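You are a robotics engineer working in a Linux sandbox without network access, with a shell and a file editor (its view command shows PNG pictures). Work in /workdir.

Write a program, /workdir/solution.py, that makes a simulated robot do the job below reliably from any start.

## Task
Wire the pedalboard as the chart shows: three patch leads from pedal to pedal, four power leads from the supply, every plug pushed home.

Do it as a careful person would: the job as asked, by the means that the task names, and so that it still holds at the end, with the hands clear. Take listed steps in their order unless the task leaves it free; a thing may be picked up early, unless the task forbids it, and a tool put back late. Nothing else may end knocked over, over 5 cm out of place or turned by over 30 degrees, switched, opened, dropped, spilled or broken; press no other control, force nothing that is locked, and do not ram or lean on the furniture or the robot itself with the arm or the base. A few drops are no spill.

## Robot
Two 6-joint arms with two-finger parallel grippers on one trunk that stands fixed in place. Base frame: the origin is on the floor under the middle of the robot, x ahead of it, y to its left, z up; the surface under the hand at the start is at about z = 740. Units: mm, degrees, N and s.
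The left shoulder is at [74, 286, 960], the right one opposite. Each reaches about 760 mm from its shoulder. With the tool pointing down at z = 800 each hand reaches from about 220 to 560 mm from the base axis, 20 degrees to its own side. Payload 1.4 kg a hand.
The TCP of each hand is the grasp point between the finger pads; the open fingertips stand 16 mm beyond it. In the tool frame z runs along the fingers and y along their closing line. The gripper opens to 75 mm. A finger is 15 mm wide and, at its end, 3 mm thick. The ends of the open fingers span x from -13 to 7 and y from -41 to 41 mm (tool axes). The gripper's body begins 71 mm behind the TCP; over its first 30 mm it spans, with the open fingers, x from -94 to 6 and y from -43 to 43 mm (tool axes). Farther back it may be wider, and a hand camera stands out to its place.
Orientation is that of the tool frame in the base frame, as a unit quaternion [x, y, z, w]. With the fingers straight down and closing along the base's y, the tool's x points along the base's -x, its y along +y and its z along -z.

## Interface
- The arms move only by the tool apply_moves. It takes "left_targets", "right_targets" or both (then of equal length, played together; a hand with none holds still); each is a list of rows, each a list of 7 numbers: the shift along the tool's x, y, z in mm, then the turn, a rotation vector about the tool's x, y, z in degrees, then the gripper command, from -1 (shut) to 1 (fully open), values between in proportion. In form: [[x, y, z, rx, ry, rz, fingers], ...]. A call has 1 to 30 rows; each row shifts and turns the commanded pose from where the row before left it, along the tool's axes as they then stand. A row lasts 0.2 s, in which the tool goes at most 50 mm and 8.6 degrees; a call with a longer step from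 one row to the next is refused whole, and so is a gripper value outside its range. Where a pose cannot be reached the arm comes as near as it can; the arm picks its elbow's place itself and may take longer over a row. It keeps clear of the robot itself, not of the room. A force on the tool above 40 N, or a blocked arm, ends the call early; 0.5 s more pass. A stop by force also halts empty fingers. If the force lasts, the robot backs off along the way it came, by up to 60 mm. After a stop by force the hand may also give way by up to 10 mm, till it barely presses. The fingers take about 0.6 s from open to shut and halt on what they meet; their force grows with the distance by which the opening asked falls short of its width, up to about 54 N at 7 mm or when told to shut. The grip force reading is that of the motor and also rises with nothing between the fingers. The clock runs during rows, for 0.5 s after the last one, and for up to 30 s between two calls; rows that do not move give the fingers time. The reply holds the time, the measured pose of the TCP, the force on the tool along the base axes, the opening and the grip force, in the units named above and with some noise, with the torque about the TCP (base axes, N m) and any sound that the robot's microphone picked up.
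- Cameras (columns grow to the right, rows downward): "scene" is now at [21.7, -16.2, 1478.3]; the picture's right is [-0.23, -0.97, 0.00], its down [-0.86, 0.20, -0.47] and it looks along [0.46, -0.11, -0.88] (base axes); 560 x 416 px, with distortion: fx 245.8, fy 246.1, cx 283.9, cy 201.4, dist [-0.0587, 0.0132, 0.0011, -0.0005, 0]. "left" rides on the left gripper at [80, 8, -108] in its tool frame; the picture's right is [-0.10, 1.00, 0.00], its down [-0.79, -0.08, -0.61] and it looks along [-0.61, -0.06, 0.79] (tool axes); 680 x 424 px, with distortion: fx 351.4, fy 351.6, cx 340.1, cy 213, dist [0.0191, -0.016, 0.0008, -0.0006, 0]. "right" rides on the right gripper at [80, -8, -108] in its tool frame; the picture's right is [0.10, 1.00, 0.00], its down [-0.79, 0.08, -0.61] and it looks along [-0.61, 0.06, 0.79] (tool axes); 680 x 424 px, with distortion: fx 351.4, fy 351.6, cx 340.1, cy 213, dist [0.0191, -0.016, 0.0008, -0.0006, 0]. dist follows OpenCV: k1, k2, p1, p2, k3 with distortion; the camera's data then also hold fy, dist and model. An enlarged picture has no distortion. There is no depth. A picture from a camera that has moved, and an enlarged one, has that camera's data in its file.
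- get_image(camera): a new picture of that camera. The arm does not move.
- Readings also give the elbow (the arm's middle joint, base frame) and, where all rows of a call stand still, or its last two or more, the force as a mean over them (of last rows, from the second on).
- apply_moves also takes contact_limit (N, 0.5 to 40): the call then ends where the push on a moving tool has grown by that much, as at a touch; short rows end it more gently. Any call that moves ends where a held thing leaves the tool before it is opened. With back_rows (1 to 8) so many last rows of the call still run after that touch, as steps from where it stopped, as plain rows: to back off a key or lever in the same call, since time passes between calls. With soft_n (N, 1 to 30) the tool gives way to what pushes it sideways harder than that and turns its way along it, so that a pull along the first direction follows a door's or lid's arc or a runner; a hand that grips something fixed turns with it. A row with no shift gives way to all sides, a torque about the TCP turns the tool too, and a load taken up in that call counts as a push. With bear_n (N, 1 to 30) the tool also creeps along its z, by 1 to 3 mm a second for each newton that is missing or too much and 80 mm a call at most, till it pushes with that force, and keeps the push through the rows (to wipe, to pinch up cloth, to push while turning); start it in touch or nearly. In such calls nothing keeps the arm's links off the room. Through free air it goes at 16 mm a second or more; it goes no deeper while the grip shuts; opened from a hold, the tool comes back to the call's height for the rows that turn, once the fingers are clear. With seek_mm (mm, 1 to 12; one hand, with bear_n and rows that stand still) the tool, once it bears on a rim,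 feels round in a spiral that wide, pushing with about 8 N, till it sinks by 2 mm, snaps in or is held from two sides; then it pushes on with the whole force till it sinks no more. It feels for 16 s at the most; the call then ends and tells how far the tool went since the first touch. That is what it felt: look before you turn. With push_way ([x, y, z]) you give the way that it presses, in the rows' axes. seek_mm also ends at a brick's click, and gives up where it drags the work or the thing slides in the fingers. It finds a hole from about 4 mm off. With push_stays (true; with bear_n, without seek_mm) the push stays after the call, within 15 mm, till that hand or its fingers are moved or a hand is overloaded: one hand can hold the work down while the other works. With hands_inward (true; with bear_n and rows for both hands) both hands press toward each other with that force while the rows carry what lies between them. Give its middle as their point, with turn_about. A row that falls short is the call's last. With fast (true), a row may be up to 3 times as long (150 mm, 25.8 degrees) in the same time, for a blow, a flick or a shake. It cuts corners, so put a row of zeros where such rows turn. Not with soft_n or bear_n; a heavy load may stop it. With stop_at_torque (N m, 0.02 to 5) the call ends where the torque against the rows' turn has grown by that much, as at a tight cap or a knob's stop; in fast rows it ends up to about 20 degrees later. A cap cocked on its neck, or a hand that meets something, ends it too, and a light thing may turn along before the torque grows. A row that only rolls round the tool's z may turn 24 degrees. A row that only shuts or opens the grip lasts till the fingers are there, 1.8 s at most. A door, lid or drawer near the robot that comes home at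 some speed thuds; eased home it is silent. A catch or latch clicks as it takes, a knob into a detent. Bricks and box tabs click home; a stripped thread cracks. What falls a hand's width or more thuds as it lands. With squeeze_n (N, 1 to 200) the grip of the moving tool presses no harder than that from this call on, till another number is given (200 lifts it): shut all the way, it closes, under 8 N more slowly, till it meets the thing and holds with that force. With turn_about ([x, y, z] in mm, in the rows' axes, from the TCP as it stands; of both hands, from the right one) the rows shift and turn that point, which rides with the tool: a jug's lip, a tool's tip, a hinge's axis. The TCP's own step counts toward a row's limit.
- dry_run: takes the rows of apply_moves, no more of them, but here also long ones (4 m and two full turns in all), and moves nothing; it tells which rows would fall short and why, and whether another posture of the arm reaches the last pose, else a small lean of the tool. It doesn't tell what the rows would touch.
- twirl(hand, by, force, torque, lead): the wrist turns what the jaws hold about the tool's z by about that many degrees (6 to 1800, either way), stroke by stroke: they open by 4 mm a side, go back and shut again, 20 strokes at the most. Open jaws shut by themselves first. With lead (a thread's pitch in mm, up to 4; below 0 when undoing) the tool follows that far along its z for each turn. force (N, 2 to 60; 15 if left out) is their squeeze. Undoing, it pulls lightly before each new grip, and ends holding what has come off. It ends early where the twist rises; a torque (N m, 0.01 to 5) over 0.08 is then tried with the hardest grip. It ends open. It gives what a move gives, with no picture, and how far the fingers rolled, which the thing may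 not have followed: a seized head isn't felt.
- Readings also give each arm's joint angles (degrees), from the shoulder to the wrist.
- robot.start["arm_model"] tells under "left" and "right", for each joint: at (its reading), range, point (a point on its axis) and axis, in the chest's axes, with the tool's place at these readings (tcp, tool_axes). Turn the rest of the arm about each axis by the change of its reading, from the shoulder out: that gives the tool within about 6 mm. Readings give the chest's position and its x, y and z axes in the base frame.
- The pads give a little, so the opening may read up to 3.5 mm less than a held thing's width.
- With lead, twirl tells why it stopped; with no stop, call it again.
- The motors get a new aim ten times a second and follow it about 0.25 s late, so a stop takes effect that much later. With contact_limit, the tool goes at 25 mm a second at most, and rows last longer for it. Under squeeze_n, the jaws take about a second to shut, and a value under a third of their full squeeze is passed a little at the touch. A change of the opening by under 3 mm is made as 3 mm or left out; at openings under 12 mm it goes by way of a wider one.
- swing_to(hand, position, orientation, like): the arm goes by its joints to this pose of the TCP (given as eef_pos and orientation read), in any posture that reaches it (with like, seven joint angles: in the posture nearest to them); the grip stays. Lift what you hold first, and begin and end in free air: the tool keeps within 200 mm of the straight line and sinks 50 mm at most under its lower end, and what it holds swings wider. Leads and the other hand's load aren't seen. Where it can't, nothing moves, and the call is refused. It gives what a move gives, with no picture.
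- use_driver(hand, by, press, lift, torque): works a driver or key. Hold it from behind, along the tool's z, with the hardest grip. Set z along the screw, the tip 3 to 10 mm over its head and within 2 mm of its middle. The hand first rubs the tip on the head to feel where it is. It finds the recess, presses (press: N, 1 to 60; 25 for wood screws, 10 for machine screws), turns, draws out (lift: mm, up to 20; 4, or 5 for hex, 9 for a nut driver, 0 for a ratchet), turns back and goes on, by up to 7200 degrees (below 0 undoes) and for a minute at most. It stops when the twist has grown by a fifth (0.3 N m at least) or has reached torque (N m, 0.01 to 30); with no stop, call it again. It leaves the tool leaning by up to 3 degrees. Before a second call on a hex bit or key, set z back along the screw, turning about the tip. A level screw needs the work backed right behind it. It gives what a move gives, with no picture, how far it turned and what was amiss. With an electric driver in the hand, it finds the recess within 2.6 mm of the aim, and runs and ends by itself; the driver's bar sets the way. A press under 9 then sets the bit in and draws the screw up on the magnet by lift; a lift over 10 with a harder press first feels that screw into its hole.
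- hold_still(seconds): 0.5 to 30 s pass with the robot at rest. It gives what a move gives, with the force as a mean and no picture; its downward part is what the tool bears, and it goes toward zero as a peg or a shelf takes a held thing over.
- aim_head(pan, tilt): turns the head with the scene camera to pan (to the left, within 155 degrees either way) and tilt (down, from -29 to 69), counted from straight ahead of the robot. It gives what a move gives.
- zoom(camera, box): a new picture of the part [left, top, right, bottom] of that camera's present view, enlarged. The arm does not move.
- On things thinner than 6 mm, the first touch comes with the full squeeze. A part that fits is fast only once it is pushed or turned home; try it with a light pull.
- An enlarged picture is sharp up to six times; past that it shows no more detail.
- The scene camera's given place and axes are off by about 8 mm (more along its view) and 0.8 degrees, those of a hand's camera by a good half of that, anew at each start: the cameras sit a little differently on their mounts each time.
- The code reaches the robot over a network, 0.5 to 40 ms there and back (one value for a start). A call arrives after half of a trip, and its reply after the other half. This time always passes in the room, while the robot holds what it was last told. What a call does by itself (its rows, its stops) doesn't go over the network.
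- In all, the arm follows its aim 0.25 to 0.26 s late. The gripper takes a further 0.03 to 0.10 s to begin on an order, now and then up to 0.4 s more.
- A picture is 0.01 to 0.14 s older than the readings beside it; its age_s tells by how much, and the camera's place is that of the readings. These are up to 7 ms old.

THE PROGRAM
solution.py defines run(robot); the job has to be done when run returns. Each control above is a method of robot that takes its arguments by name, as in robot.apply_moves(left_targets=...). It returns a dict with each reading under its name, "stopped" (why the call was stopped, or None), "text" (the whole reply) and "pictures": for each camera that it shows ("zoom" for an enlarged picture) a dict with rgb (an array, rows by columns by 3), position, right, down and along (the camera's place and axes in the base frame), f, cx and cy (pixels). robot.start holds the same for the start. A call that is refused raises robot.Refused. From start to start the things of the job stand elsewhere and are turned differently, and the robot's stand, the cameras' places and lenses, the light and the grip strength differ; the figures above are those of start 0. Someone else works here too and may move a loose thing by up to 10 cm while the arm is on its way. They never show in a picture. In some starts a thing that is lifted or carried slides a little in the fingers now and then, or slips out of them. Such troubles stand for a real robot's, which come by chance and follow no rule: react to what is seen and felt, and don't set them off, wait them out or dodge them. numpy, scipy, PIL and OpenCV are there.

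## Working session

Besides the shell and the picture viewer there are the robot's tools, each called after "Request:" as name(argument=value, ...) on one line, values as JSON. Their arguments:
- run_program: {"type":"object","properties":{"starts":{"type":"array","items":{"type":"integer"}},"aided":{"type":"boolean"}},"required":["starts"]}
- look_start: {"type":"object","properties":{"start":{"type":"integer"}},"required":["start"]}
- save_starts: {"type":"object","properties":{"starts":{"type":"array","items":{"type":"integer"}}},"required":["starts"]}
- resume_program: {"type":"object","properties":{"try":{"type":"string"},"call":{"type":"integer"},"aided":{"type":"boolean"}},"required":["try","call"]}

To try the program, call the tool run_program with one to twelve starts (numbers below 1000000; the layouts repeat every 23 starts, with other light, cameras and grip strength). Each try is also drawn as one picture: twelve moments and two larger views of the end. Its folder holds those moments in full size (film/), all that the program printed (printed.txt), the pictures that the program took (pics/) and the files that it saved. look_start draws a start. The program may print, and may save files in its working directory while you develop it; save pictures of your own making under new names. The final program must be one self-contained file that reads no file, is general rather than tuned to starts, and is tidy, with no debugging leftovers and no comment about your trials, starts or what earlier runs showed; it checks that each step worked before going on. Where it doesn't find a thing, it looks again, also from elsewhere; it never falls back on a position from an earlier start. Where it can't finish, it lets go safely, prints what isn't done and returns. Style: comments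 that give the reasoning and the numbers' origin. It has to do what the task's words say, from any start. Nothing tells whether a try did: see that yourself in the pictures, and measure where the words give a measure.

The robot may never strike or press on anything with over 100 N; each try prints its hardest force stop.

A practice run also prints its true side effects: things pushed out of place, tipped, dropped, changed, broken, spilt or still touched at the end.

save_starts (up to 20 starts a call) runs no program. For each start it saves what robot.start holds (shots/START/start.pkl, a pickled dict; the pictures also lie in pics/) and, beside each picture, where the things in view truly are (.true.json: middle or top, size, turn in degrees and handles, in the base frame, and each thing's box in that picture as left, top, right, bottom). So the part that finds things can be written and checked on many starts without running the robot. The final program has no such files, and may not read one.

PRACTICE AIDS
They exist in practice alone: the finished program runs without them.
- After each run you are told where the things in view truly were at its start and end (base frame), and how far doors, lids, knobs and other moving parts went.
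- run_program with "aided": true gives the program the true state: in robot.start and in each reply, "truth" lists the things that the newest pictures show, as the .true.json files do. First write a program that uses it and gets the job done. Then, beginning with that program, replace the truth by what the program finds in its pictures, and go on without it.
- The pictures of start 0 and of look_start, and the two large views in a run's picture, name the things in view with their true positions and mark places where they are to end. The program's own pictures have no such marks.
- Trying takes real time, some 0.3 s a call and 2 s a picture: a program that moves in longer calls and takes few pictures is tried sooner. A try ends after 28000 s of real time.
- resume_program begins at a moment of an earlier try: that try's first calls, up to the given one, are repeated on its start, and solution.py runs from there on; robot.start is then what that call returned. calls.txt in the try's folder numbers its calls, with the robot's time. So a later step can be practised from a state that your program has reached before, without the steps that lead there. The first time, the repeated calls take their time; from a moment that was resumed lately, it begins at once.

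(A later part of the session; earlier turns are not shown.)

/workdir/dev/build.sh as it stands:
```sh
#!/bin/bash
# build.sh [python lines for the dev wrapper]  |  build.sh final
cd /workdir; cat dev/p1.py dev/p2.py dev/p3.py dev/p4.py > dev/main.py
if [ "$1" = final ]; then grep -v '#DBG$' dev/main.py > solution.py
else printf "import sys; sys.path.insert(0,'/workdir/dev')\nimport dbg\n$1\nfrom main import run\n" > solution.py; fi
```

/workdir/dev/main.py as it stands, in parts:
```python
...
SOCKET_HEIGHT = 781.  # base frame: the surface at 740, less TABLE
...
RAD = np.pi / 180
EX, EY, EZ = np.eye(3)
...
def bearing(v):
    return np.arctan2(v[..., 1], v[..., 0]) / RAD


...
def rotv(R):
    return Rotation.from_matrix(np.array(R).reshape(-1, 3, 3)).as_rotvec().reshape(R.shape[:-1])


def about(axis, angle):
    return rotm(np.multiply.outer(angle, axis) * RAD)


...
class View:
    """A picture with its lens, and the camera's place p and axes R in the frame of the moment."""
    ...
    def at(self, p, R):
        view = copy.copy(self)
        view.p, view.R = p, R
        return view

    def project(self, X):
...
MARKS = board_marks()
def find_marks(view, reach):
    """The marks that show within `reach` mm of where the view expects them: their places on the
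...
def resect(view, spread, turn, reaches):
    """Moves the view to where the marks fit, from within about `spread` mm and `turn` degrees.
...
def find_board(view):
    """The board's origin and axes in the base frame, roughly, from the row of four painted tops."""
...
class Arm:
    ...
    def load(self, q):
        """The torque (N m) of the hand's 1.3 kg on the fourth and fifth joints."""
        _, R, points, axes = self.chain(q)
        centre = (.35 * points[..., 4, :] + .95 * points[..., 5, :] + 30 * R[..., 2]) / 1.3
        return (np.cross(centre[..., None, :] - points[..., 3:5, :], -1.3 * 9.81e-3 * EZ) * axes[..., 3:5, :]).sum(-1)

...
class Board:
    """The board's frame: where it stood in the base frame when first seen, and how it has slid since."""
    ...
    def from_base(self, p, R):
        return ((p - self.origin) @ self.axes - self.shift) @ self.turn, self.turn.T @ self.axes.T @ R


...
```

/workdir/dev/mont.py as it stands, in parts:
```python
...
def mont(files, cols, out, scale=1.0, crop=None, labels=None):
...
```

Request:
run_program(starts=[400,401,402,403,404,405,406,407,408,409,410,411])

```text
start 400: the program ran to its end; ended at 1217 s after 832 calls; force stops 0; side effects: none; picture: runs/062_start400/film.png
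truly, at the start (base frame, mm): orange patch lead middle [326.0, 320.0, 743.0]; orange patch plug middle [296.0, 418.0, 746.0], turned -142.0 degrees; orange patch plug middle [357.0, 222.0, 746.0], turned -142.0 degrees; orange patch lead middle [331.0, -57.0, 743.0]; orange patch plug middle [347.0, 45.0, 746.0], turned -168.0 degrees; orange patch plug middle [315.0, -158.0, 746.0], turned -168.0 degrees; blue patch lead middle [284.0, 149.0, 743.0]; blue patch plug middle [280.0, 328.0, 746.0], turned -161.0 degrees; blue patch plug middle [288.0, -31.0, 746.0], turned -160.0 degrees; black power lead middle [376.0, 268.0, 742.0]; black power plug middle [379.0, 420.0, 745.0], turned -171.0 degrees; black power plug middle [373.0, 116.0, 745.0], turned -171.0 degrees; white power lead middle [394.0, -58.0, 742.0]; white power plug middle [392.0, 51.0, 745.0], turned -165.0 degrees; white power plug middle [397.0, -167.0, 745.0], turned -167.0 degrees; white power lead middle [436.0, 215.0, 742.0]
truly, at the end (base frame, mm): orange patch lead middle [454.0, 312.0, 776.0]; orange patch plug middle [517.0, 323.0, 781.0], turned -90.0 degrees; orange patch plug middle [517.0, 278.0, 781.0], turned 99.0 degrees; orange patch lead middle [454.0, -72.0, 774.0]; orange patch plug middle [518.0, -57.0, 781.0], turned 37.0 degrees; orange patch plug middle [518.0, -101.0, 781.0], turned 100.0 degrees; blue patch lead middle [433.0, 119.0, 765.0]; blue patch plug middle [517.0, 217.0, 781.0], turned -55.0 degrees; blue patch plug middle [518.0, 5.0, 781.0], turned -167.0 degrees; black power lead middle [446.0, -30.0, 783.0]; black power plug middle [510.0, 66.0, 781.0], turned 47.0 degrees; black power plug middle [511.0, -133.0, 782.0], turned -92.0 degrees; white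 power lead middle [458.0, 41.0, 775.0]; white power plug middle [511.0, -26.0, 781.0], turned -49.0 degrees; white power plug middle [510.0, 96.0, 781.0], turned -40.0 degrees; white power lead middle [458.0, 195.0, 778.0]
All seven leads are in.

start 401: the program ran to its end; ended at 1142 s after 771 calls; force stops 0; side effects: none; picture: runs/062_start401/film.png
truly, at the start (base frame, mm): orange patch lead middle [315.0, 180.0, 745.0]; orange patch plug middle [317.0, 283.0, 746.0], turned -11.0 degrees; orange patch plug middle [314.0, 77.0, 747.0], turned -133.0 degrees; orange patch lead middle [277.0, -186.0, 749.0]; orange patch plug middle [244.0, -89.0, 746.0], turned -141.0 degrees; orange patch plug middle [310.0, -284.0, 746.0], turned -65.0 degrees; blue patch lead middle [272.0, -11.0, 743.0]; blue patch plug middle [271.0, 169.0, 746.0], turned -162.0 degrees; blue patch plug middle [273.0, -191.0, 746.0], turned -152.0 degrees; black power lead middle [331.0, 101.0, 742.0]; black power plug middle [348.0, 252.0, 745.0], turned -47.0 degrees; black power plug middle [313.0, -50.0, 745.0], turned -175.0 degrees; white power lead middle [338.0, -251.0, 742.0]; white power plug middle [333.0, -142.0, 745.0], turned -164.0 degrees; white power plug middle [343.0, -359.0, 745.0], turned -166.0 degrees; white power lead middle [370.0, 133.0, 742.0]
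truly, at the end (base frame, mm): orange patch lead middle [427.0, 162.0, 775.0]; orange patch plug middle [493.0, 172.0, 781.0], turned 63.0 degrees; orange patch plug middle [489.0, 128.0, 781.0], turned -97.0 degrees; orange patch lead middle [393.0, -223.0, 777.0]; orange patch plug middle [459.0, -207.0, 781.0], turned -95.0 degrees; orange patch plug middle [456.0, -251.0, 781.0], turned -95.0 degrees; blue patch lead middle [390.0, -25.0, 767.0]; blue patch plug middle [483.0, 66.0, 781.0], turned 49.0 degrees; blue patch plug middle [465.0, -145.0, 781.0], turned 179.0 degrees; black power lead middle [416.0, 119.0, 772.0]; black power plug middle [488.0, 203.0, 781.0], turned -70.0 degrees; black power plug middle [471.0, 6.0, 781.0], turned -114.0 degrees; white power lead middle [408.0, -104.0, 774.0]; white power plug middle [455.0, -175.0, 781.0], turned 77.0 degrees; white power plug middle [465.0, -54.0, 781.0], turned 86.0 degrees; white power lead middle [422.0, 47.0, 779.0]
All seven leads are in.

start 402: the program ran to its end; ended at 1517 s after 966 calls; force stops 0; side effects: none; picture: runs/062_start402/film.png
truly, at the start (base frame, mm): orange patch lead middle [364.0, 171.0, 745.0]; orange patch plug middle [336.0, 270.0, 746.0], turned 8.0 degrees; orange patch plug middle [394.0, 72.0, 747.0], turned -123.0 degrees; orange patch lead middle [360.0, -116.0, 743.0]; orange patch plug middle [352.0, -14.0, 746.0], turned -155.0 degrees; orange patch plug middle [367.0, -219.0, 746.0], turned -155.0 degrees; blue patch lead middle [294.0, -38.0, 743.0]; blue patch plug middle [295.0, 141.0, 746.0], turned -162.0 degrees; blue patch plug middle [293.0, -218.0, 746.0], turned -162.0 degrees; black power lead middle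 [395.0, 96.0, 742.0]; black power plug middle [403.0, 247.0, 745.0], turned -173.0 degrees; black power plug middle [386.0, -56.0, 745.0], turned -175.0 degrees; white power lead middle [402.0, -240.0, 742.0]; white power plug middle [411.0, -131.0, 745.0], turned -172.0 degrees; white power plug middle [393.0, -348.0, 745.0], turned -173.0 degrees; white power lead middle [491.0, 179.0, 742.0]
truly, at the end (base frame, mm): orange patch lead middle [448.0, 114.0, 776.0]; orange patch plug middle [508.0, 131.0, 781.0], turned -82.0 degrees; orange patch plug middle [514.0, 87.0, 781.0], turned 106.0 degrees; orange patch lead middle [500.0, -267.0, 774.0]; orange patch plug middle [561.0, -245.0, 781.0], turned -73.0 degrees; orange patch plug middle [568.0, -289.0, 781.0], turned 107.0 degrees; blue patch lead middle [455.0, -85.0, 760.0]; blue patch plug middle [523.0, 26.0, 781.0], turned -41.0 degrees; blue patch plug middle [553.0, -184.0, 781.0], turned -157.0 degrees; black power lead middle [447.0, 63.0, 771.0]; black power plug middle [524.0, -35.0, 782.0], turned 105.0 degrees; black power plug middle [497.0, 161.0, 781.0], turned -12.0 degrees; white power lead middle [488.0, -157.0, 775.0]; white power plug middle [550.0, -215.0, 781.0], turned 83.0 degrees; white power plug middle [533.0, -95.0, 781.0], turned 98.0 degrees; white power lead middle [472.0, -8.0, 768.0]
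Once more, for a finger came down on something
All seven leads are in.

start 403: the program ran to its end; ended at 1196 s after 815 calls; force stops 0; side effects: none; picture: runs/062_start403/film.png
truly, at the start (base frame, mm): orange patch lead middle [268.0, 303.0, 743.0]; orange patch plug middle [257.0, 405.0, 746.0], turned -153.0 degrees; orange patch plug middle [279.0, 200.0, 746.0], turned -153.0 degrees; orange patch lead middle [261.0, -47.0, 743.0]; orange patch plug middle [280.0, 54.0, 746.0], turned -170.0 degrees; orange patch plug middle [242.0, -148.0, 746.0], turned -170.0 degrees; blue patch lead middle [218.0, 216.0, 743.0]; blue patch plug middle [216.0, 396.0, 746.0], turned -161.0 degrees; blue patch plug middle [220.0, 36.0, 746.0], turned -161.0 degrees; black power lead middle [324.0, 257.0, 742.0]; black power plug middle [316.0, 409.0, 745.0], turned -167.0 degrees; black power plug middle [336.0, 105.0, 745.0], turned -166.0 degrees; white power lead middle [324.0, -59.0, 742.0]; white power plug middle [324.0, 50.0, 745.0], turned -167.0 degrees; white power plug middle [324.0, -168.0, 745.0], turned -168.0 degrees; white power lead middle [356.0, 329.0, 742.0]
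truly, at the end (base frame, mm): orange patch lead middle [349.0, -34.0, 774.0]; orange patch plug middle [413.0, -23.0, 781.0], turned -93.0 degrees; orange patch plug middle [411.0, -67.0, 781.0], turned 96.0 degrees; orange patch lead middle [370.0, 347.0, 775.0]; orange patch plug middle [432.0, 312.0, 781.0], turned -79.0 degrees; orange patch plug middle [435.0, 357.0, 781.0], turned 88.0 degrees; blue patch lead middle [340.0, 159.0, 766.0]; blue patch plug middle [429.0, 250.0, 781.0], turned -75.0 degrees; blue patch plug middle [417.0, 39.0, 781.0], turned -147.0 degrees; black power lead middle [359.0, 299.0, 769.0]; black power plug middle [418.0, 190.0, 781.0], turned 68.0 degrees; black power plug middle [429.0, 388.0, 781.0], turned 88.0 degrees; white power lead middle [358.0, 78.0, 776.0]; white power plug middle [415.0, 130.0, 781.0], turned -95.0 degrees; white power plug middle [408.0, 8.0, 781.0], turned 79.0 degrees; white power lead middle [368.0, 231.0, 780.0]
Once more, for the left arm fell short
Once more, for the left arm fell short
All seven leads are in.

start 404: the program ran to its end; ended at 1187 s after 815 calls; force stops 0; side effects: none; picture: runs/062_start404/film.png
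truly, at the start (base frame, mm): orange patch lead middle [285.0, 314.0, 743.0]; orange patch plug middle [265.0, 416.0, 746.0], turned -148.0 degrees; orange patch plug middle [304.0, 213.0, 746.0], turned -149.0 degrees; orange patch lead middle [297.0, -72.0, 743.0]; orange patch plug middle [317.0, 29.0, 746.0], turned -170.0 degrees; orange patch plug middle [277.0, -173.0, 746.0], turned -171.0 degrees; blue patch lead middle [264.0, 119.0, 743.0]; blue patch plug middle [261.0, 298.0, 746.0], turned -161.0 degrees; blue patch plug middle [268.0, -61.0, 746.0], turned -160.0 degrees; black power lead middle [393.0, 193.0, 745.0]; black power plug middle [363.0, 341.0, 745.0], turned -119.0 degrees; black power plug middle [444.0, 48.0, 745.0], turned -167.0 degrees; white power lead middle [371.0, -77.0, 742.0]; white power plug middle [377.0, 31.0, 745.0], turned -170.0 degrees; white power plug middle [365.0, -186.0, 745.0], turned -172.0 degrees; white power lead middle [425.0, 310.0, 742.0]
truly, at the end (base frame, mm): orange patch lead middle [411.0, -66.0, 774.0]; orange patch plug middle [475.0, -52.0, 781.0], turned 77.0 degrees; orange patch plug middle [475.0, -96.0, 781.0], turned 103.0 degrees; orange patch lead middle [410.0, 311.0, 776.0]; orange patch plug middle [475.0, 328.0, 781.0], turned 78.0 degrees; orange patch plug middle [475.0, 284.0, 781.0], turned -92.0 degrees; blue patch lead middle [391.0, 125.0, 767.0]; blue patch plug middle [475.0, 222.0, 781.0], turned -56.0 degrees; blue patch plug middle [475.0, 10.0, 781.0], turned 122.0 degrees; black power lead middle [402.0, 267.0, 774.0]; black power plug middle [467.0, 161.0, 781.0], turned 62.0 degrees; black power plug middle [467.0, 359.0, 781.0], turned -146.0 degrees; white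 power lead middle [422.0, 33.0, 787.0]; white power plug middle [467.0, -21.0, 781.0], turned -163.0 degrees; white power plug middle [467.0, 101.0, 781.0], turned -51.0 degrees; white power lead middle [416.0, 195.0, 783.0]
All seven leads are in.

start 405: the program ran to its end; ended at 1204 s after 822 calls; force stops 0; side effects: none; picture: runs/062_start405/film.png
truly, at the start (base frame, mm): orange patch lead middle [350.0, 329.0, 743.0]; orange patch plug middle [357.0, 432.0, 746.0], turned -163.0 degrees; orange patch plug middle [343.0, 226.0, 746.0], turned -163.0 degrees; orange patch lead middle [373.0, -1.0, 743.0]; orange patch plug middle [376.0, 102.0, 746.0], turned -161.0 degrees; orange patch plug middle [370.0, -104.0, 746.0], turned -161.0 degrees; blue patch lead middle [299.0, 128.0, 743.0]; blue patch plug middle [293.0, 308.0, 746.0], turned -160.0 degrees; blue patch plug middle [305.0, -52.0, 746.0], turned -159.0 degrees; black power lead middle [428.0, 290.0, 742.0]; black power plug middle [433.0, 442.0, 745.0], turned -172.0 degrees; black power plug middle [423.0, 138.0, 745.0], turned -171.0 degrees; white power lead middle [411.0, -64.0, 742.0]; white power plug middle [411.0, 45.0, 745.0], turned -167.0 degrees; white power plug middle [411.0, -173.0, 745.0], turned -168.0 degrees; white power lead middle [467.0, 332.0, 742.0]
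truly, at the end (base frame, mm): orange patch lead middle [484.0, 310.0, 775.0]; orange patch plug middle [549.0, 318.0, 781.0], turned -87.0 degrees; orange patch plug middle [546.0, 274.0, 781.0], turned 100.0 degrees; orange patch lead middle [455.0, -70.0, 774.0]; orange patch plug middle [520.0, -61.0, 781.0], turned -93.0 degrees; orange patch plug middle [517.0, -105.0, 781.0], turned 101.0 degrees; blue patch lead middle [450.0, 123.0, 766.0]; blue patch plug middle [541.0, 212.0, 781.0], turned -69.0 degrees; blue patch plug middle [525.0, 1.0, 781.0], turned -109.0 degrees; black power lead middle [450.0, -23.0, 776.0]; black power plug middle [522.0, 62.0, 781.0], turned 165.0 degrees; black power plug middle [506.0, -135.0, 782.0], turned -49.0 degrees; white power lead middle [468.0, 41.0, 775.0]; white power plug middle [515.0, -29.0, 781.0], turned -53.0 degrees; white power plug middle [524.0, 92.0, 781.0], turned -143.0 degrees; white power lead middle [480.0, 194.0, 780.0]
All seven leads are in.

start 406: the program ran to its end; ended at 1273 s after 846 calls; force stops 0; side effects: none; picture: runs/062_start406/film.png
truly, at the start (base frame, mm): orange patch lead middle [371.0, 220.0, 743.0]; orange patch plug middle [359.0, 323.0, 746.0], turned -152.0 degrees; orange patch plug middle [383.0, 118.0, 746.0], turned -153.0 degrees; orange patch lead middle [370.0, -129.0, 743.0]; orange patch plug middle [368.0, -26.0, 746.0], turned -158.0 degrees; orange patch plug middle [372.0, -232.0, 746.0], turned -158.0 degrees; blue patch lead middle [296.0, -37.0, 743.0]; blue patch plug middle [307.0, 142.0, 746.0], turned -165.0 degrees; blue patch plug middle [286.0, -217.0, 746.0], turned -165.0 degrees; black power lead middle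 [402.0, 158.0, 742.0]; black power plug middle [399.0, 310.0, 745.0], turned -169.0 degrees; black power plug middle [406.0, 6.0, 745.0], turned -168.0 degrees; white power lead middle [420.0, -201.0, 742.0]; white power plug middle [421.0, -92.0, 745.0], turned -167.0 degrees; white power plug middle [420.0, -310.0, 745.0], turned -168.0 degrees; white power lead middle [463.0, 230.0, 742.0]
truly, at the end (base frame, mm): orange patch lead middle [440.0, 203.0, 775.0]; orange patch plug middle [502.0, 224.0, 781.0], turned -84.0 degrees; orange patch plug middle [507.0, 180.0, 781.0], turned 141.0 degrees; orange patch lead middle [482.0, -175.0, 774.0]; orange patch plug middle [543.0, -154.0, 781.0], turned -83.0 degrees; orange patch plug middle [548.0, -198.0, 781.0], turned 108.0 degrees; blue patch lead middle [441.0, 14.0, 767.0]; blue patch plug middle [514.0, 118.0, 781.0], turned -80.0 degrees; blue patch plug middle [537.0, -92.0, 781.0], turned -175.0 degrees; black power lead middle [437.0, 157.0, 770.0]; black power plug middle [491.0, 253.0, 781.0], turned 8.0 degrees; black power plug middle [513.0, 57.0, 781.0], turned -86.0 degrees; white power lead middle [472.0, -64.0, 776.0]; white power plug middle [519.0, -3.0, 781.0], turned -84.0 degrees; white power plug middle [533.0, -124.0, 781.0], turned -115.0 degrees; white power lead middle [457.0, 89.0, 777.0]
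All seven leads are in.

start 407: the program ran to its end; ended at 35 s after 20 calls; force stops 0; side effects: none; picture: runs/062_start407/film.png
truly, at the start (base frame, mm): orange patch lead middle [241.0, 179.0, 743.0]; orange patch plug middle [234.0, 282.0, 746.0], turned -155.0 degrees; orange patch plug middle [248.0, 76.0, 746.0], turned -156.0 degrees; orange patch lead middle [265.0, -208.0, 743.0]; orange patch plug middle [263.0, -105.0, 746.0], turned -158.0 degrees; orange patch plug middle [266.0, -311.0, 746.0], turned -158.0 degrees; blue patch lead middle [217.0, -63.0, 743.0]; blue patch plug middle [208.0, 117.0, 746.0], turned -159.0 degrees; blue patch plug middle [226.0, -242.0, 746.0], turned -158.0 degrees; black power lead middle [302.0, 143.0, 742.0]; black power plug middle [275.0, 293.0, 745.0], turned -160.0 degrees; black power plug middle [328.0, -7.0, 745.0], turned -160.0 degrees; white power lead middle [329.0, -243.0, 742.0]; white power plug middle [323.0, -134.0, 745.0], turned -164.0 degrees; white power plug middle [335.0, -352.0, 745.0], turned -165.0 degrees; white power lead middle [360.0, 185.0, 742.0]
truly, at the end (base frame, mm): orange patch lead middle [241.0, 179.0, 743.0]; orange patch plug middle [234.0, 282.0, 746.0], turned -155.0 degrees; orange patch plug middle [248.0, 76.0, 746.0], turned -156.0 degrees; orange patch lead middle [265.0, -208.0, 743.0]; orange patch plug middle [263.0, -105.0, 746.0], turned -158.0 degrees; orange patch plug middle [266.0, -311.0, 746.0], turned -158.0 degrees; blue patch lead middle [217.0, -63.0, 743.0]; blue patch plug middle [208.0, 117.0, 746.0], turned -159.0 degrees; blue patch plug middle [226.0, -242.0, 746.0], turned -158.0 degrees; black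 power lead middle [302.0, 143.0, 742.0]; black power plug middle [275.0, 293.0, 745.0], turned -160.0 degrees; black power plug middle [328.0, -7.0, 745.0], turned -160.0 degrees; white power lead middle [329.0, -243.0, 742.0]; white power plug middle [323.0, -134.0, 745.0], turned -164.0 degrees; white power plug middle [335.0, -352.0, 745.0], turned -165.0 degrees; white power lead middle [360.0, 185.0, 742.0]
Stopped: the left hand camera did not see the board
Not done: DRIVE OUT, PHASE IN, PHASE OUT, DELAY IN, DELAY OUT, REVERB IN, DRIVE 9V, supply 1, PHASE 9V, supply 2, supply 3, DELAY 9V, supply 4, REVERB 9V

start 408: the program ran to its end; ended at 1150 s after 764 calls; force stops 0; side effects: none; picture: runs/062_start408/film.png
truly, at the start (base frame, mm): orange patch lead middle [328.0, 265.0, 743.0]; orange patch plug middle [311.0, 367.0, 746.0], turned -149.0 degrees; orange patch plug middle [346.0, 164.0, 746.0], turned -150.0 degrees; orange patch lead middle [332.0, -108.0, 743.0]; orange patch plug middle [353.0, -7.0, 746.0], turned -170.0 degrees; orange patch plug middle [311.0, -209.0, 746.0], turned -171.0 degrees; blue patch lead middle [304.0, 61.0, 743.0]; blue patch plug middle [304.0, 241.0, 746.0], turned -162.0 degrees; blue patch plug middle [304.0, -119.0, 746.0], turned -161.0 degrees; black power lead middle [476.0, 149.0, 742.0]; black power plug middle [483.0, 301.0, 745.0], turned -173.0 degrees; black power plug middle [469.0, -3.0, 745.0], turned -172.0 degrees; white power lead middle [395.0, -24.0, 742.0]; white power plug middle [364.0, 80.0, 745.0], turned -150.0 degrees; white power plug middle [426.0, -129.0, 745.0], turned -152.0 degrees; white power lead middle [415.0, 281.0, 742.0]
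truly, at the end (base frame, mm): orange patch lead middle [481.0, 231.0, 775.0]; orange patch plug middle [546.0, 245.0, 781.0], turned 74.0 degrees; orange patch plug middle [544.0, 200.0, 781.0], turned -117.0 degrees; orange patch lead middle [465.0, -147.0, 774.0]; orange patch plug middle [530.0, -135.0, 781.0], turned 77.0 degrees; orange patch plug middle [528.0, -179.0, 781.0], turned 102.0 degrees; blue patch lead middle [453.0, 45.0, 767.0]; blue patch plug middle [541.0, 139.0, 781.0], turned -20.0 degrees; blue patch plug middle [532.0, -73.0, 781.0], turned 135.0 degrees; black power lead middle [470.0, 187.0, 774.0]; black power plug middle [531.0, 78.0, 781.0], turned 102.0 degrees; black power plug middle [539.0, 276.0, 782.0], turned 45.0 degrees; white power lead middle [474.0, -34.0, 775.0]; white power plug middle [524.0, -104.0, 781.0], turned -72.0 degrees; white power plug middle [529.0, 18.0, 781.0], turned 96.0 degrees; white power lead middle [481.0, 119.0, 776.0]
All seven leads are in.

start 409: the program ran to its end; ended at 1118 s after 759 calls; force stops 0; side effects: none; picture: runs/062_start409/film.png
truly, at the start (base frame, mm): orange patch lead middle [291.0, 219.0, 743.0]; orange patch plug middle [301.0, 321.0, 746.0], turned -165.0 degrees; orange patch plug middle [280.0, 116.0, 746.0], turned -165.0 degrees; orange patch lead middle [325.0, -130.0, 743.0]; orange patch plug middle [328.0, -27.0, 746.0], turned -161.0 degrees; orange patch plug middle [322.0, -233.0, 746.0], turned -161.0 degrees; blue patch lead middle [234.0, 126.0, 743.0]; blue patch plug middle [231.0, 306.0, 746.0], turned -161.0 degrees; blue patch plug middle [238.0, -54.0, 746.0], turned -160.0 degrees; black power lead middle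 [405.0, 115.0, 742.0]; black power plug middle [372.0, 262.0, 745.0], turned -156.0 degrees; black power plug middle [448.0, -32.0, 745.0], turned -155.0 degrees; white power lead middle [310.0, -55.0, 742.0]; white power plug middle [342.0, 49.0, 745.0], turned 176.0 degrees; white power plug middle [278.0, -159.0, 745.0], turned 175.0 degrees; white power lead middle [442.0, 209.0, 742.0]
truly, at the end (base frame, mm): orange patch lead middle [439.0, 183.0, 775.0]; orange patch plug middle [503.0, 202.0, 781.0], turned 79.0 degrees; orange patch plug middle [504.0, 158.0, 781.0], turned -95.0 degrees; orange patch lead middle [455.0, -195.0, 774.0]; orange patch plug middle [518.0, -178.0, 781.0], turned -76.0 degrees; orange patch plug middle [520.0, -222.0, 781.0], turned 105.0 degrees; blue patch lead middle [427.0, -4.0, 767.0]; blue patch plug middle [507.0, 96.0, 781.0], turned -58.0 degrees; blue patch plug middle [516.0, -116.0, 781.0], turned 152.0 degrees; black power lead middle [433.0, 139.0, 772.0]; black power plug middle [494.0, 232.0, 781.0], turned -25.0 degrees; black power plug middle [502.0, 35.0, 781.0], turned -85.0 degrees; white power lead middle [454.0, -83.0, 775.0]; white power plug middle [510.0, -147.0, 781.0], turned 26.0 degrees; white power plug middle [504.0, -25.0, 781.0], turned 94.0 degrees; white power lead middle [448.0, 69.0, 778.0]
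All seven leads are in.

start 410: the program ran to its end; ended at 1214 s after 819 calls; force stops 1, the hardest at 40 N; side effects: none; picture: runs/062_start410/film.png
truly, at the start (base frame, mm): orange patch lead middle [315.0, 174.0, 743.0]; orange patch plug middle [314.0, 277.0, 746.0], turned -158.0 degrees; orange patch plug middle [317.0, 71.0, 746.0], turned -158.0 degrees; orange patch lead middle [294.0, -169.0, 743.0]; orange patch plug middle [314.0, -68.0, 746.0], turned -170.0 degrees; orange patch plug middle [275.0, -270.0, 746.0], turned -170.0 degrees; blue patch lead middle [248.0, 14.0, 743.0]; blue patch plug middle [250.0, 194.0, 746.0], turned -163.0 degrees; blue patch plug middle [245.0, -166.0, 746.0], turned -162.0 degrees; black power lead middle [358.0, 193.0, 742.0]; black power plug middle [344.0, 344.0, 745.0], turned -165.0 degrees; black power plug middle [372.0, 41.0, 745.0], turned -165.0 degrees; white power lead middle [366.0, -123.0, 742.0]; white power plug middle [370.0, -14.0, 745.0], turned -169.0 degrees; white power plug middle [363.0, -231.0, 745.0], turned -170.0 degrees; white power lead middle [404.0, 218.0, 742.0]
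truly, at the end (base frame, mm): orange patch lead middle [414.0, 243.0, 777.0]; orange patch plug middle [479.0, 254.0, 781.0], turned -66.0 degrees; orange patch plug middle [476.0, 210.0, 781.0], turned -93.0 degrees; orange patch lead middle [389.0, -134.0, 775.0]; orange patch plug middle [453.0, -125.0, 781.0], turned -94.0 degrees; orange patch plug middle [450.0, -169.0, 781.0], turned 100.0 degrees; blue patch lead middle [382.0, 58.0, 767.0]; blue patch plug middle [472.0, 148.0, 781.0], turned -79.0 degrees; blue patch plug middle [457.0, -63.0, 781.0], turned -100.0 degrees; black power lead middle [402.0, 198.0, 772.0]; black power plug middle [461.0, 88.0, 781.0], turned 67.0 degrees; black power plug middle [474.0, 285.0, 781.0], turned 88.0 degrees; white power lead middle [399.0, -24.0, 775.0]; white power plug middle [456.0, 28.0, 781.0], turned -93.0 degrees; white power plug middle [448.0, -94.0, 781.0], turned -121.0 degrees; white power lead middle [411.0, 129.0, 778.0]
Once more, for the right arm fell short
left arm: it found no way there; nothing moved
Once more, for the left arm fell short
All seven leads are in.

start 411: the program ran to its end; ended at 1294 s after 843 calls; force stops 0; side effects: none; picture: runs/062_start411/film.png
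truly, at the start (base frame, mm): orange patch lead middle [299.0, 186.0, 743.0]; orange patch plug middle [312.0, 288.0, 746.0], turned -166.0 degrees; orange patch plug middle [287.0, 84.0, 746.0], turned -166.0 degrees; orange patch lead middle [298.0, -113.0, 743.0]; orange patch plug middle [298.0, -10.0, 746.0], turned -159.0 degrees; orange patch plug middle [298.0, -216.0, 746.0], turned -159.0 degrees; blue patch lead middle [270.0, 72.0, 743.0]; blue patch plug middle [276.0, 252.0, 746.0], turned -164.0 degrees; blue patch plug middle [265.0, -108.0, 746.0], turned -163.0 degrees; black power lead middle [358.0, 169.0, 742.0]; black power plug middle [362.0, 321.0, 745.0], turned -172.0 degrees; black power plug middle [353.0, 17.0, 745.0], turned -171.0 degrees; white power lead middle [348.0, -159.0, 742.0]; white power plug middle [365.0, -51.0, 745.0], turned -176.0 degrees; white power plug middle [330.0, -266.0, 745.0], turned -177.0 degrees; white power lead middle [430.0, 212.0, 742.0]
truly, at the end (base frame, mm): orange patch lead middle [442.0, 215.0, 775.0]; orange patch plug middle [507.0, 231.0, 781.0], turned 36.0 degrees; orange patch plug middle [506.0, 186.0, 781.0], turned -91.0 degrees; orange patch lead middle [439.0, -164.0, 775.0]; orange patch plug middle [503.0, -149.0, 781.0], turned 66.0 degrees; orange patch plug middle [503.0, -194.0, 781.0], turned 100.0 degrees; blue patch lead middle [421.0, 29.0, 768.0]; blue patch plug middle [506.0, 124.0, 781.0], turned -59.0 degrees; blue patch plug middle [504.0, -87.0, 781.0], turned 123.0 degrees; black power lead middle [434.0, 172.0, 773.0]; black power plug middle [498.0, 64.0, 781.0], turned 84.0 degrees; black power plug middle [500.0, 261.0, 781.0], turned 118.0 degrees;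 white power lead middle [478.0, -46.0, 792.0]; white power plug middle [496.0, -118.0, 781.0], turned 100.0 degrees; white power plug middle [497.0, 4.0, 781.0], turned 91.0 degrees; white power lead middle [447.0, 104.0, 777.0]
Once more, for a finger came down on something
Once more, for the fingers closed at 0.0 mm, not on the plug alone
All seven leads are in.
```

```bash
cd /workdir/runs/062_start407; cut -c1-200 calls.txt; ls pics | head -40; cat ../../dev/mont.py
```

```text
1 4.2 s apply_moves
2 7.7 s apply_moves
3 8.8 s aim_head
4 8.8 s get_image
5 8.9 s zoom
6 13.2 s apply_moves
7 13.2 s get_image
8 16.2 s apply_moves
9 16.2 s get_image
10 19.4 s apply_moves
11 19.4 s get_image
12 21.1 s apply_moves
13 21.1 s get_image
14 23.7 s apply_moves
15 23.7 s get_image
16 27.3 s apply_moves
17 27.3 s get_image
18 29.9 s apply_moves
19 29.9 s get_image
20 34.7 s apply_moves
000_left.json
000_left.png
000_right.json
000_right.png
000_scene.json
000_scene.png
005_scene.json
005_scene.png
006_zoom.json
006_zoom.png
008_left.json
008_left.png
011_left.json
011_left.png
013_left.json
013_left.png
015_left.json
015_left.png
018_left.json
018_left.png
020_left.json
020_left.png
023_left.json
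023_left.png
import sys, cv2, numpy as np
def mont(files, cols, out, scale=1.0, crop=None, labels=None):
    ims=[]
    for i,f in enumerate(files):
        im=cv2.imread(f) if isinstance(f,str) else f
        if crop: im=im[crop[1]:crop[3],crop[0]:crop[2]]
        if scale!=1: im=cv2.resize(im,None,fx=scale,fy=scale,interpolation=cv2.INTER_CUBIC if scale>1 else cv2.INTER_AREA)
        im=im.copy()
        lab=labels[i] if labels else (f[-34:] if isinstance(f,str) else str(i))
        cv2.putText(im,lab,(3,12),0,0.42,(0,0,0),3);cv2.putText(im,lab,(3,12),0,0.42,(0,255,255),1)
        ims.append(im)
    h=max(i.shape[0] for i in ims); w=max(i.shape[1] for i in ims)
    rows=(len(ims)+cols-1)//cols
    M=np.zeros((rows*h,cols*w,3),np.uint8)
    for i,im in enumerate(ims):
        M[i//cols*h:i//cols*h+im.shape[0],i%cols*w:i%cols*w+im.shape[1]]=im
    cv2.imwrite(out,M)
if __name__=='__main__':
    mont(sys.argv[4:],int(sys.argv[2]),sys.argv[1],float(sys.argv[3]))
```

View /workdir/runs/062_start407/film.png

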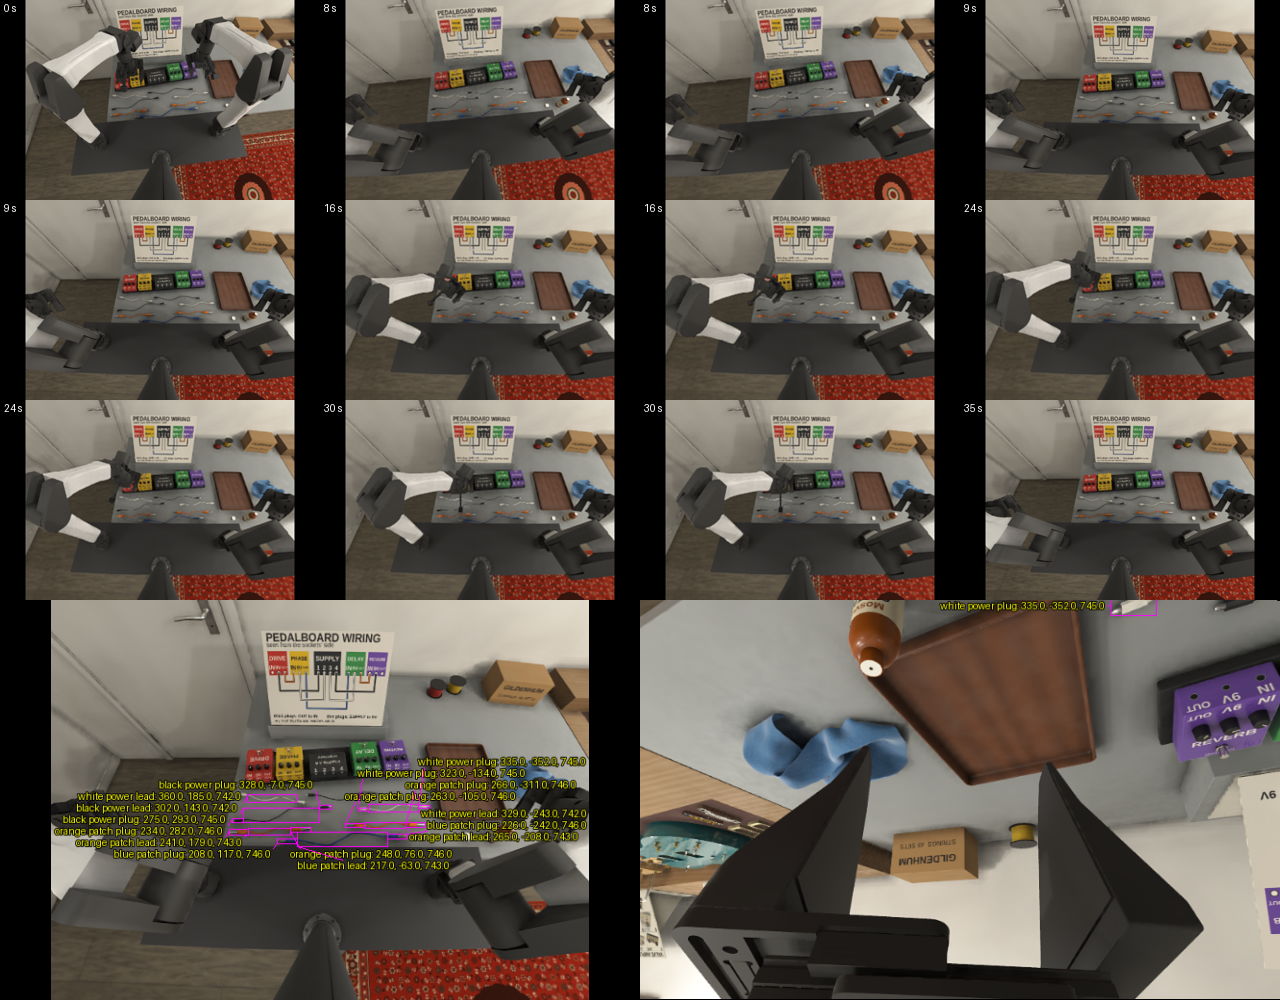

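```bash
cd /workdir/dev; python mont.py m1.png 3 0.65 ../runs/062_start407/pics/0{08,11,13,15,18,20,23}_left.png; cat ../runs/062_start407/pics/008_left.json; echo; cat dbg.py | head -80; cat off.py
```

```text
{"position": [316.4, 118.9, 1023.7], "right": [0.0193, 0.9998, 0.0123], "down": [0.6686, -0.0221, 0.7433], "along": [0.7434, -0.0061, -0.6688], "f": 351.4, "cx": 340.1, "cy": 213.0, "fy": 351.6, "dist": [0.0191, -0.016, 0.0008, -0.0006, 0], "model": "radial", "age_s": 0.094}
"""Recording for development only."""
import pickle, time, copy, os, sys, numpy as np, cv2
np.set_printoptions(precision=1,suppress=True,linewidth=220,legacy='1.25')
lags=[]; ON=False; forecast={}; N=[0]; T0=time.time(); F=None; CALLS=[0]; NOW=[0]; RESUME=None; STOP=99; ROUND=[0]
def fmt(a):
    if isinstance(a,(float,np.floating)): return '%.2f'%a
    if isinstance(a,(list,tuple)): return '('+' '.join(map(fmt,a))+')'
    if isinstance(a,np.ndarray): return '['+' '.join('%.1f'%x for x in a.ravel())+']'
    return str(a)
def log(*a):
    s=' '.join(map(fmt,a))
    if F: F.write(s+'\n'); F.flush()
    elif not ON: print(s)
def pack(v):
    v=copy.copy(v); v.rgb=cv2.imencode('.png',v.rgb)[1]; return v
def unpack(v):
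    v=copy.copy(v); v.rgb=cv2.imdecode(v.rgb,1); return v
def save(tag,x):
    if not ON: return
    N[0]+=1; pickle.dump(x,open('d%03d_%s.pkl'%(N[0],tag),'wb')); log('   <d%03d>'%N[0])
class Rec:
    def __init__(s,r): s.r=r; s.start=r.start; s.Refused=r.Refused
    def __getattr__(s,n):
        def f(**k):
            CALLS[0]+=1; r=getattr(s.r,n)(**k); NOW[0]=r.get('t',NOW[0]); return r
        return f
def attach(job,robot):
    job.robot=robot
    for a in job.arms: a.robot=robot
def begin(job):
    global ON,F
    ON=True; F=open('log.txt','w'); robot=Rec(job.robot)
    if RESUME:
        fresh=job; job,CALLS[0]=pickle.load(open(RESUME,'rb')); job.wire=job.work
        for k,v in fresh.__dict__.items(): job.__dict__.setdefault(k,v)
    attach(job,robot); return job
def end(job): log('END calls',CALLS[0],'t',NOW[0],'real',time.time()-T0,'cpu',time.process_time()); print('calls',CALLS[0],'real',round(time.time()-T0))
def checkpoint(job):
    if not ON: return
    ROUND[0]+=1
    r=job.robot; attach(job,None); w=job.__dict__.pop('wire',None)
    for a in job.arms: a.reply={k:v for k,v in a.reply.items() if k!='pictures'}
    pickle.dump((job,CALLS[0]),open('ck%03d.pkl'%CALLS[0],'wb')); attach(job,r)
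    log('== round',ROUND[0],'call',CALLS[0],'t',NOW[0],'real',time.time()-T0)
    if ROUND[0]>STOP: raise sys.modules[type(job).__module__].Miss('debug stop')
def mark(job,*a):
    if not ON: return
    r=job.robot; attach(job,None); w=job.__dict__.pop('wire',None)
    for x in job.arms: x.reply={k:v for k,v in x.reply.items() if k!='pictures'}
    pickle.dump((job,CALLS[0],a),open('mk%03d.pkl'%CALLS[0],'wb')); attach(job,r); log('  mark',CALLS[0])
def load(robot,f):
    global ON,F
    ON=True; F=open('log.txt','w'); job,CALLS[0],a=pickle.load(open(f,'rb')); attach(job,Rec(robot)); return (job,*a)
def reply(r):
    x=[l for l in r['text'].split('\n') if l and not l.startswith(('left','right','t:','chest','head')) and (r['stopped'] or not l.startswith('(stops so') or 'heard' in l)]
    x=[l for l in x if r['stopped'] or not l.startswith('stops so')]+[l for l in r['text'].split('\n') if 'reach' in l]
    if x: log('  !',x)
LAST=[None,None]
def fit(view,*a):
    LAST[:]=a[-2:]
    if ON: save('fit',(pack(view),*a))
def hover(plan,plug,near):
    log('  near',[((p.middle-plug.middle)[:2],p.heading-plug.heading,p.score) for p in near]); save('hover',(plan.rgb,plan.low,plug,near))
def push(force,tip,rot,arm): log('    F',force,tip,rot,np.array(arm.reply[arm.name+'_force']))
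def survey(job,plan,leads,views):
    if not ON: return
    save('survey',([pack(v) for v in views],dict(job.seated),leads))
    im=plan.rgb[...,::-1].copy()
    for l in leads:
        for p in l.course[::2]:
            i,j=np.round(p[:2]-plan.low).astype(int)
            if 0<=i<im.shape[0] and 0<=j<im.shape[1]: im[i,j]=(0,255,0)
        for p in l.plugs:
            a=(p.middle[:2]-plan.low)[::-1]; d=np.array([np.sin(np.radians(p.heading)),np.cos(np.radians(p.heading))])
            cv2.line(im,tuple(map(int,a)),tuple(map(int,a+d*22)),(255,0,255),1)
    cv2.imwrite('plan%02d.png'%ROUND[0],im[::-1,::-1])
def step(job,steps):
    for s in steps[:3]:
        log(' step' if s is steps[0] else '    or',s.cost,s.lead.colour,s.plug.middle[:2],s.plug.heading,s.grasp.arm.name,*(["TUG",s.grasp.kind.grip] if s.grasp.kind.grip>20 else []),s.grasp.style,s.grasp.aside[:2],s.socket,(s.way[-1][0],np.degrees(np.arctan2(-s.way[-1][1][0,1],s.way[-1][1][1,1]))) if s.socket is None else forecast.get(id(s.way),''))
    forecast.clear()
import sys,os; os.environ['OMP_NUM_THREADS']=os.environ['OPENBLAS_NUM_THREADS']='1'
sys.path.insert(0,'/workdir/dev')
import pickle,glob,time,numpy as np,cv2,dbg,main
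from main import *
from mont import mont
class Fake:
    Refused=Exception
    def __init__(s,n): s.start=pickle.load(open(f'/workdir/shots/{n}/start.pkl','rb'))
def oldview(v):
    w=View.__new__(View); w.rgb,w.size,w.f,w.centre,w.dist,w.p,w.R=v.rgb,v.size,v.f,v.c,v.dist,v.p,v.R; return w
def oldjob(n):
    b,wide,vs,_=pickle.load(open(glob.glob(f'/workdir/runs/02[01]_start{n}/scene.pkl')[0],'rb'))
    job=Job(Fake(n)); job.board.origin,job.board.axes=b; job.head=oldview(wide); it=iter([oldview(v) for v in vs]*3)
    job.scene=lambda X:next(it)
    return job
def draw(view,kind,p,R,im=None,col=(0,255,0)):
    ends,faces=body_edges(kind); im=view.rgb[...,::-1].copy() if im is None else im
    seen=(np.einsum('ei,efi->ef',(view.p-p)@R-ends[:,0],faces)>0).any(-1)
    for a,b in view.project(p+ends@R.T)[seen]:
        for t in np.linspace(0,1,max(2,int(np.linalg.norm(a-b)/7))):
            x,y=np.round(a+t*(b-a)).astype(int)
            if 0<=x<im.shape[1] and 0<=y<im.shape[0]: im[y:y+2,x:x+2]=col
    return im
def fits(d,nums=None,out='/workdir/dev/m1.png',cols=5,h=380):
    ims=[];labs=[]
    for f in sorted(glob.glob(f'/workdir/runs/{d}*/d*_fit.pkl')):
        n=int(os.path.basename(f)[1:4])
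        if nums and n not in nums: continue
        v,kind,m,A,sp,tu,p,R,s=pickle.load(open(f,'rb'))[:9]; v=dbg.unpack(v)
        im=v.rgb[...,::-1].copy()
        if kind.width<11: im=np.uint8(255*(im/255.)**.7)
        im=draw(v,kind,p,R,im); k=h/max(im.shape[:2]); ims.append(cv2.resize(im,None,fx=k,fy=k,interpolation=cv2.INTER_AREA)); labs.append('%d %.2f'%(n,s))
    mont(ims,cols,out,labels=labs)
def state(run,rnd):
    """job, views of the survey of this round"""
    d=f'/workdir/runs/{run}/'; L=open(d+'log.txt').read().split('== round ')
    blk=[b for b in L if b.startswith(f'{rnd} ')][0]; call=int(blk.split()[2])
    import re
    n=[int(x) for x in re.findall(r'<d(\d+)>',blk) if os.path.exists(d+'d%s_survey.pkl'%x)][0]
    job,_=pickle.load(open(d+'ck%03d.pkl'%call,'rb')); vs,seated,leads=pickle.load(open(d+'d%03d_survey.pkl'%n,'rb'))[:3]
    fresh=Job(Fake(int(run.split('start')[1])%23))
    for k,v in fresh.__dict__.items(): job.__dict__.setdefault(k,v)
    return job,[dbg.unpack(v) for v in vs]
def plan_at(run,rnd):
    job,vs=state(run,rnd); t=time.time(); plan,leads=job.survey(vs); t1=time.time()
    P=Planner(job,vs[0],plan,leads); st=P.steps(); print('##',run,rnd,round(t1-t,1),round(time.time()-t1,1))
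    if st: dbg.step(job,st)
    return job,P,st
```

View /workdir/dev/m1.png

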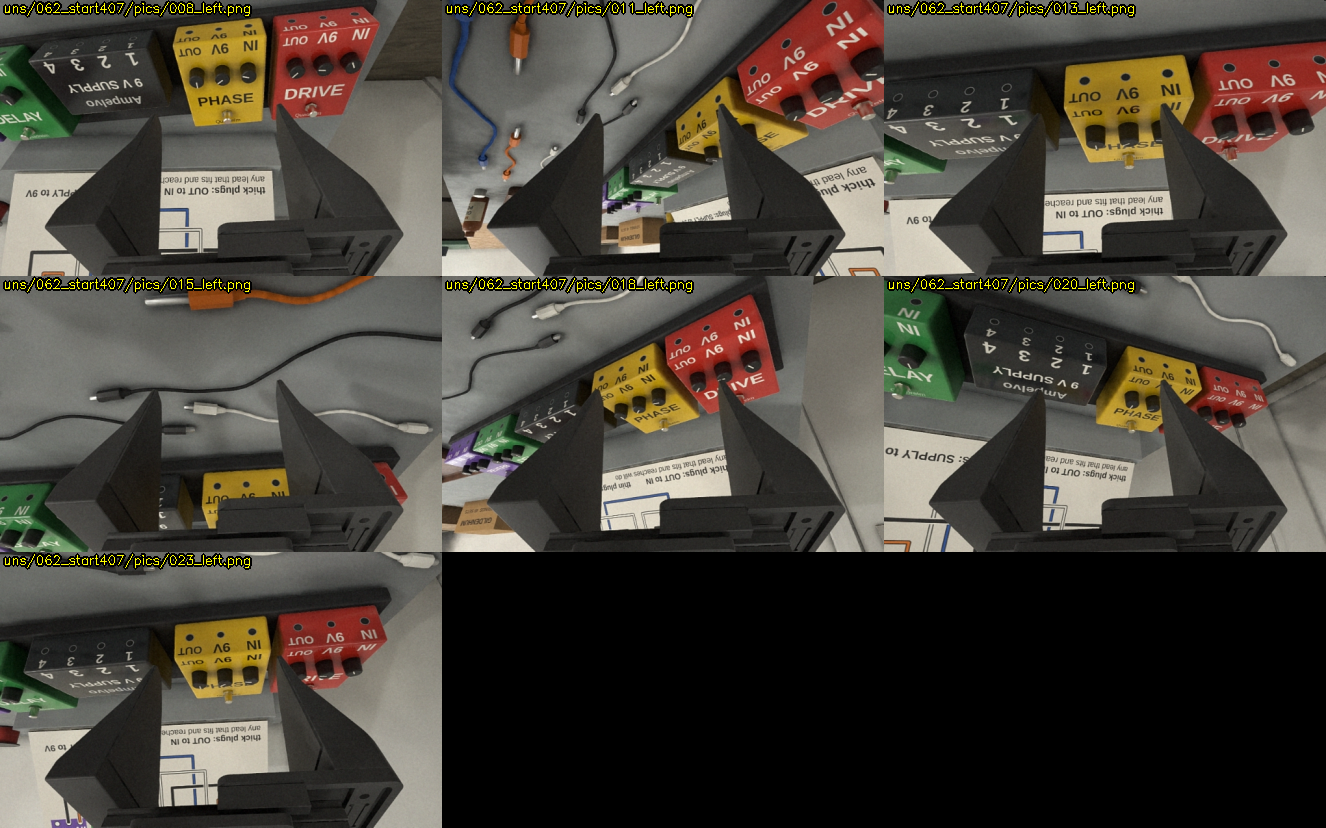

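```bash
cd /workdir/dev; ./build.sh final; cat > cal.py <<'E'
from off import *
import json
def rep(f):
    j=json.load(open(f[:-4]+'.json')); j['rgb']=cv2.imread(f)[...,::-1].copy(); return {'pictures':{'x':j}}
def board(d):
    P=sorted(glob.glob(f'/workdir/runs/{d}/pics/*.png'))
    sc=[f for f in P if f.endswith('scene.png')][1]; zm=[f for f in P if f.endswith('zoom.png')][0]
    given=View(rep(sc)); origin,axes=find_board(given)
    head=given.at((given.p-origin)@axes,axes.T@given.R)
    seen,marks,_=resect(View(rep(zm)).at(head.p,head.R),8,1,(32,10,3))
    axes=given.R@seen.R.T; b=Board(); b.origin=np.r_[(given.p-axes@seen.p)[:2],SOCKET_HEIGHT]; b.axes=about(EZ,bearing(axes[:,0]))
    return b,marks,P,(given.p-axes@seen.p)[2]
if __name__=='__main__':
    b,marks,P,z=board('062_start407'); print(b.origin,bearing(b.axes[:,0]),marks,z)
    ims=[]
    for f in [f for f in P if f.endswith('left.png')][1:]:
        v=View(rep(f)); v=v.at(*b.from_base(v.p,v.R))
        out=[]
        for reaches in ((32,10,3),(45,20,8,3),(60,25,10,3)):
            s,m,_=resect(v,35,9,reaches); out.append((len(find_marks(v,reaches[0])[0]),m,s.p-v.p,rotv(s.R@v.R.T)/RAD))
        dbg.log(f[-12:],*out)
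        im=v.rgb[...,::-1].copy()
        for mk in MARKS:
            x,y=v.project(mk.middle); cv2.circle(im,(int(x),int(y)),3,(0,255,0) if not mk.small else (255,0,255),-1)
        ims.append(im)
    mont(ims[:3]+ims[4:],3,'m1.png',.65)
E
python cal.py
```

```text
[466.5 -17.2 781. ] 4.77180940508283 53 782.8031229102628
008_left.png (0 0 [0.0 0.0 0.0] [0.0 0.0 0.0]) (13 33 [29.9 1.0 -0.9] [-0.4 -1.7 -0.2]) (14 33 [29.9 1.0 -0.9] [-0.4 -1.7 -0.2])
011_left.png (0 0 [0.0 0.0 0.0] [0.0 0.0 0.0]) (10 29 [33.8 0.2 1.6] [-0.3 -1.4 -0.2]) (10 29 [33.8 0.2 1.6] [-0.3 -1.4 -0.2])
013_left.png (1 0 [0.0 0.0 0.0] [0.0 0.0 0.0]) (10 26 [30.7 2.9 -0.8] [-0.4 -1.8 -0.2]) (10 26 [30.7 2.9 -0.8] [-0.4 -1.8 -0.2])
015_left.png (2 0 [0.0 0.0 0.0] [0.0 0.0 0.0]) (3 0 [0.0 0.0 0.0] [0.0 0.0 0.0]) (5 9 [31.5 3.0 -2.9] [-0.1 -2.0 0.1])
018_left.png (0 0 [0.0 0.0 0.0] [0.0 0.0 0.0]) (10 43 [32.4 0.7 0.9] [-0.4 -1.5 -0.2]) (14 43 [32.4 0.7 0.9] [-0.4 -1.5 -0.2])
020_left.png (2 0 [0.0 0.0 0.0] [0.0 0.0 0.0]) (19 34 [28.4 1.3 -2.6] [-0.1 -1.9 -0.1]) (20 34 [28.4 1.3 -2.6] [-0.1 -1.9 -0.1])
023_left.png (5 31 [30.0 2.0 -0.2] [-0.4 -1.7 -0.5]) (17 31 [30.0 2.0 -0.3] [-0.4 -1.7 -0.5]) (18 31 [30.0 2.0 -0.3] [-0.4 -1.7 -0.5])
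```

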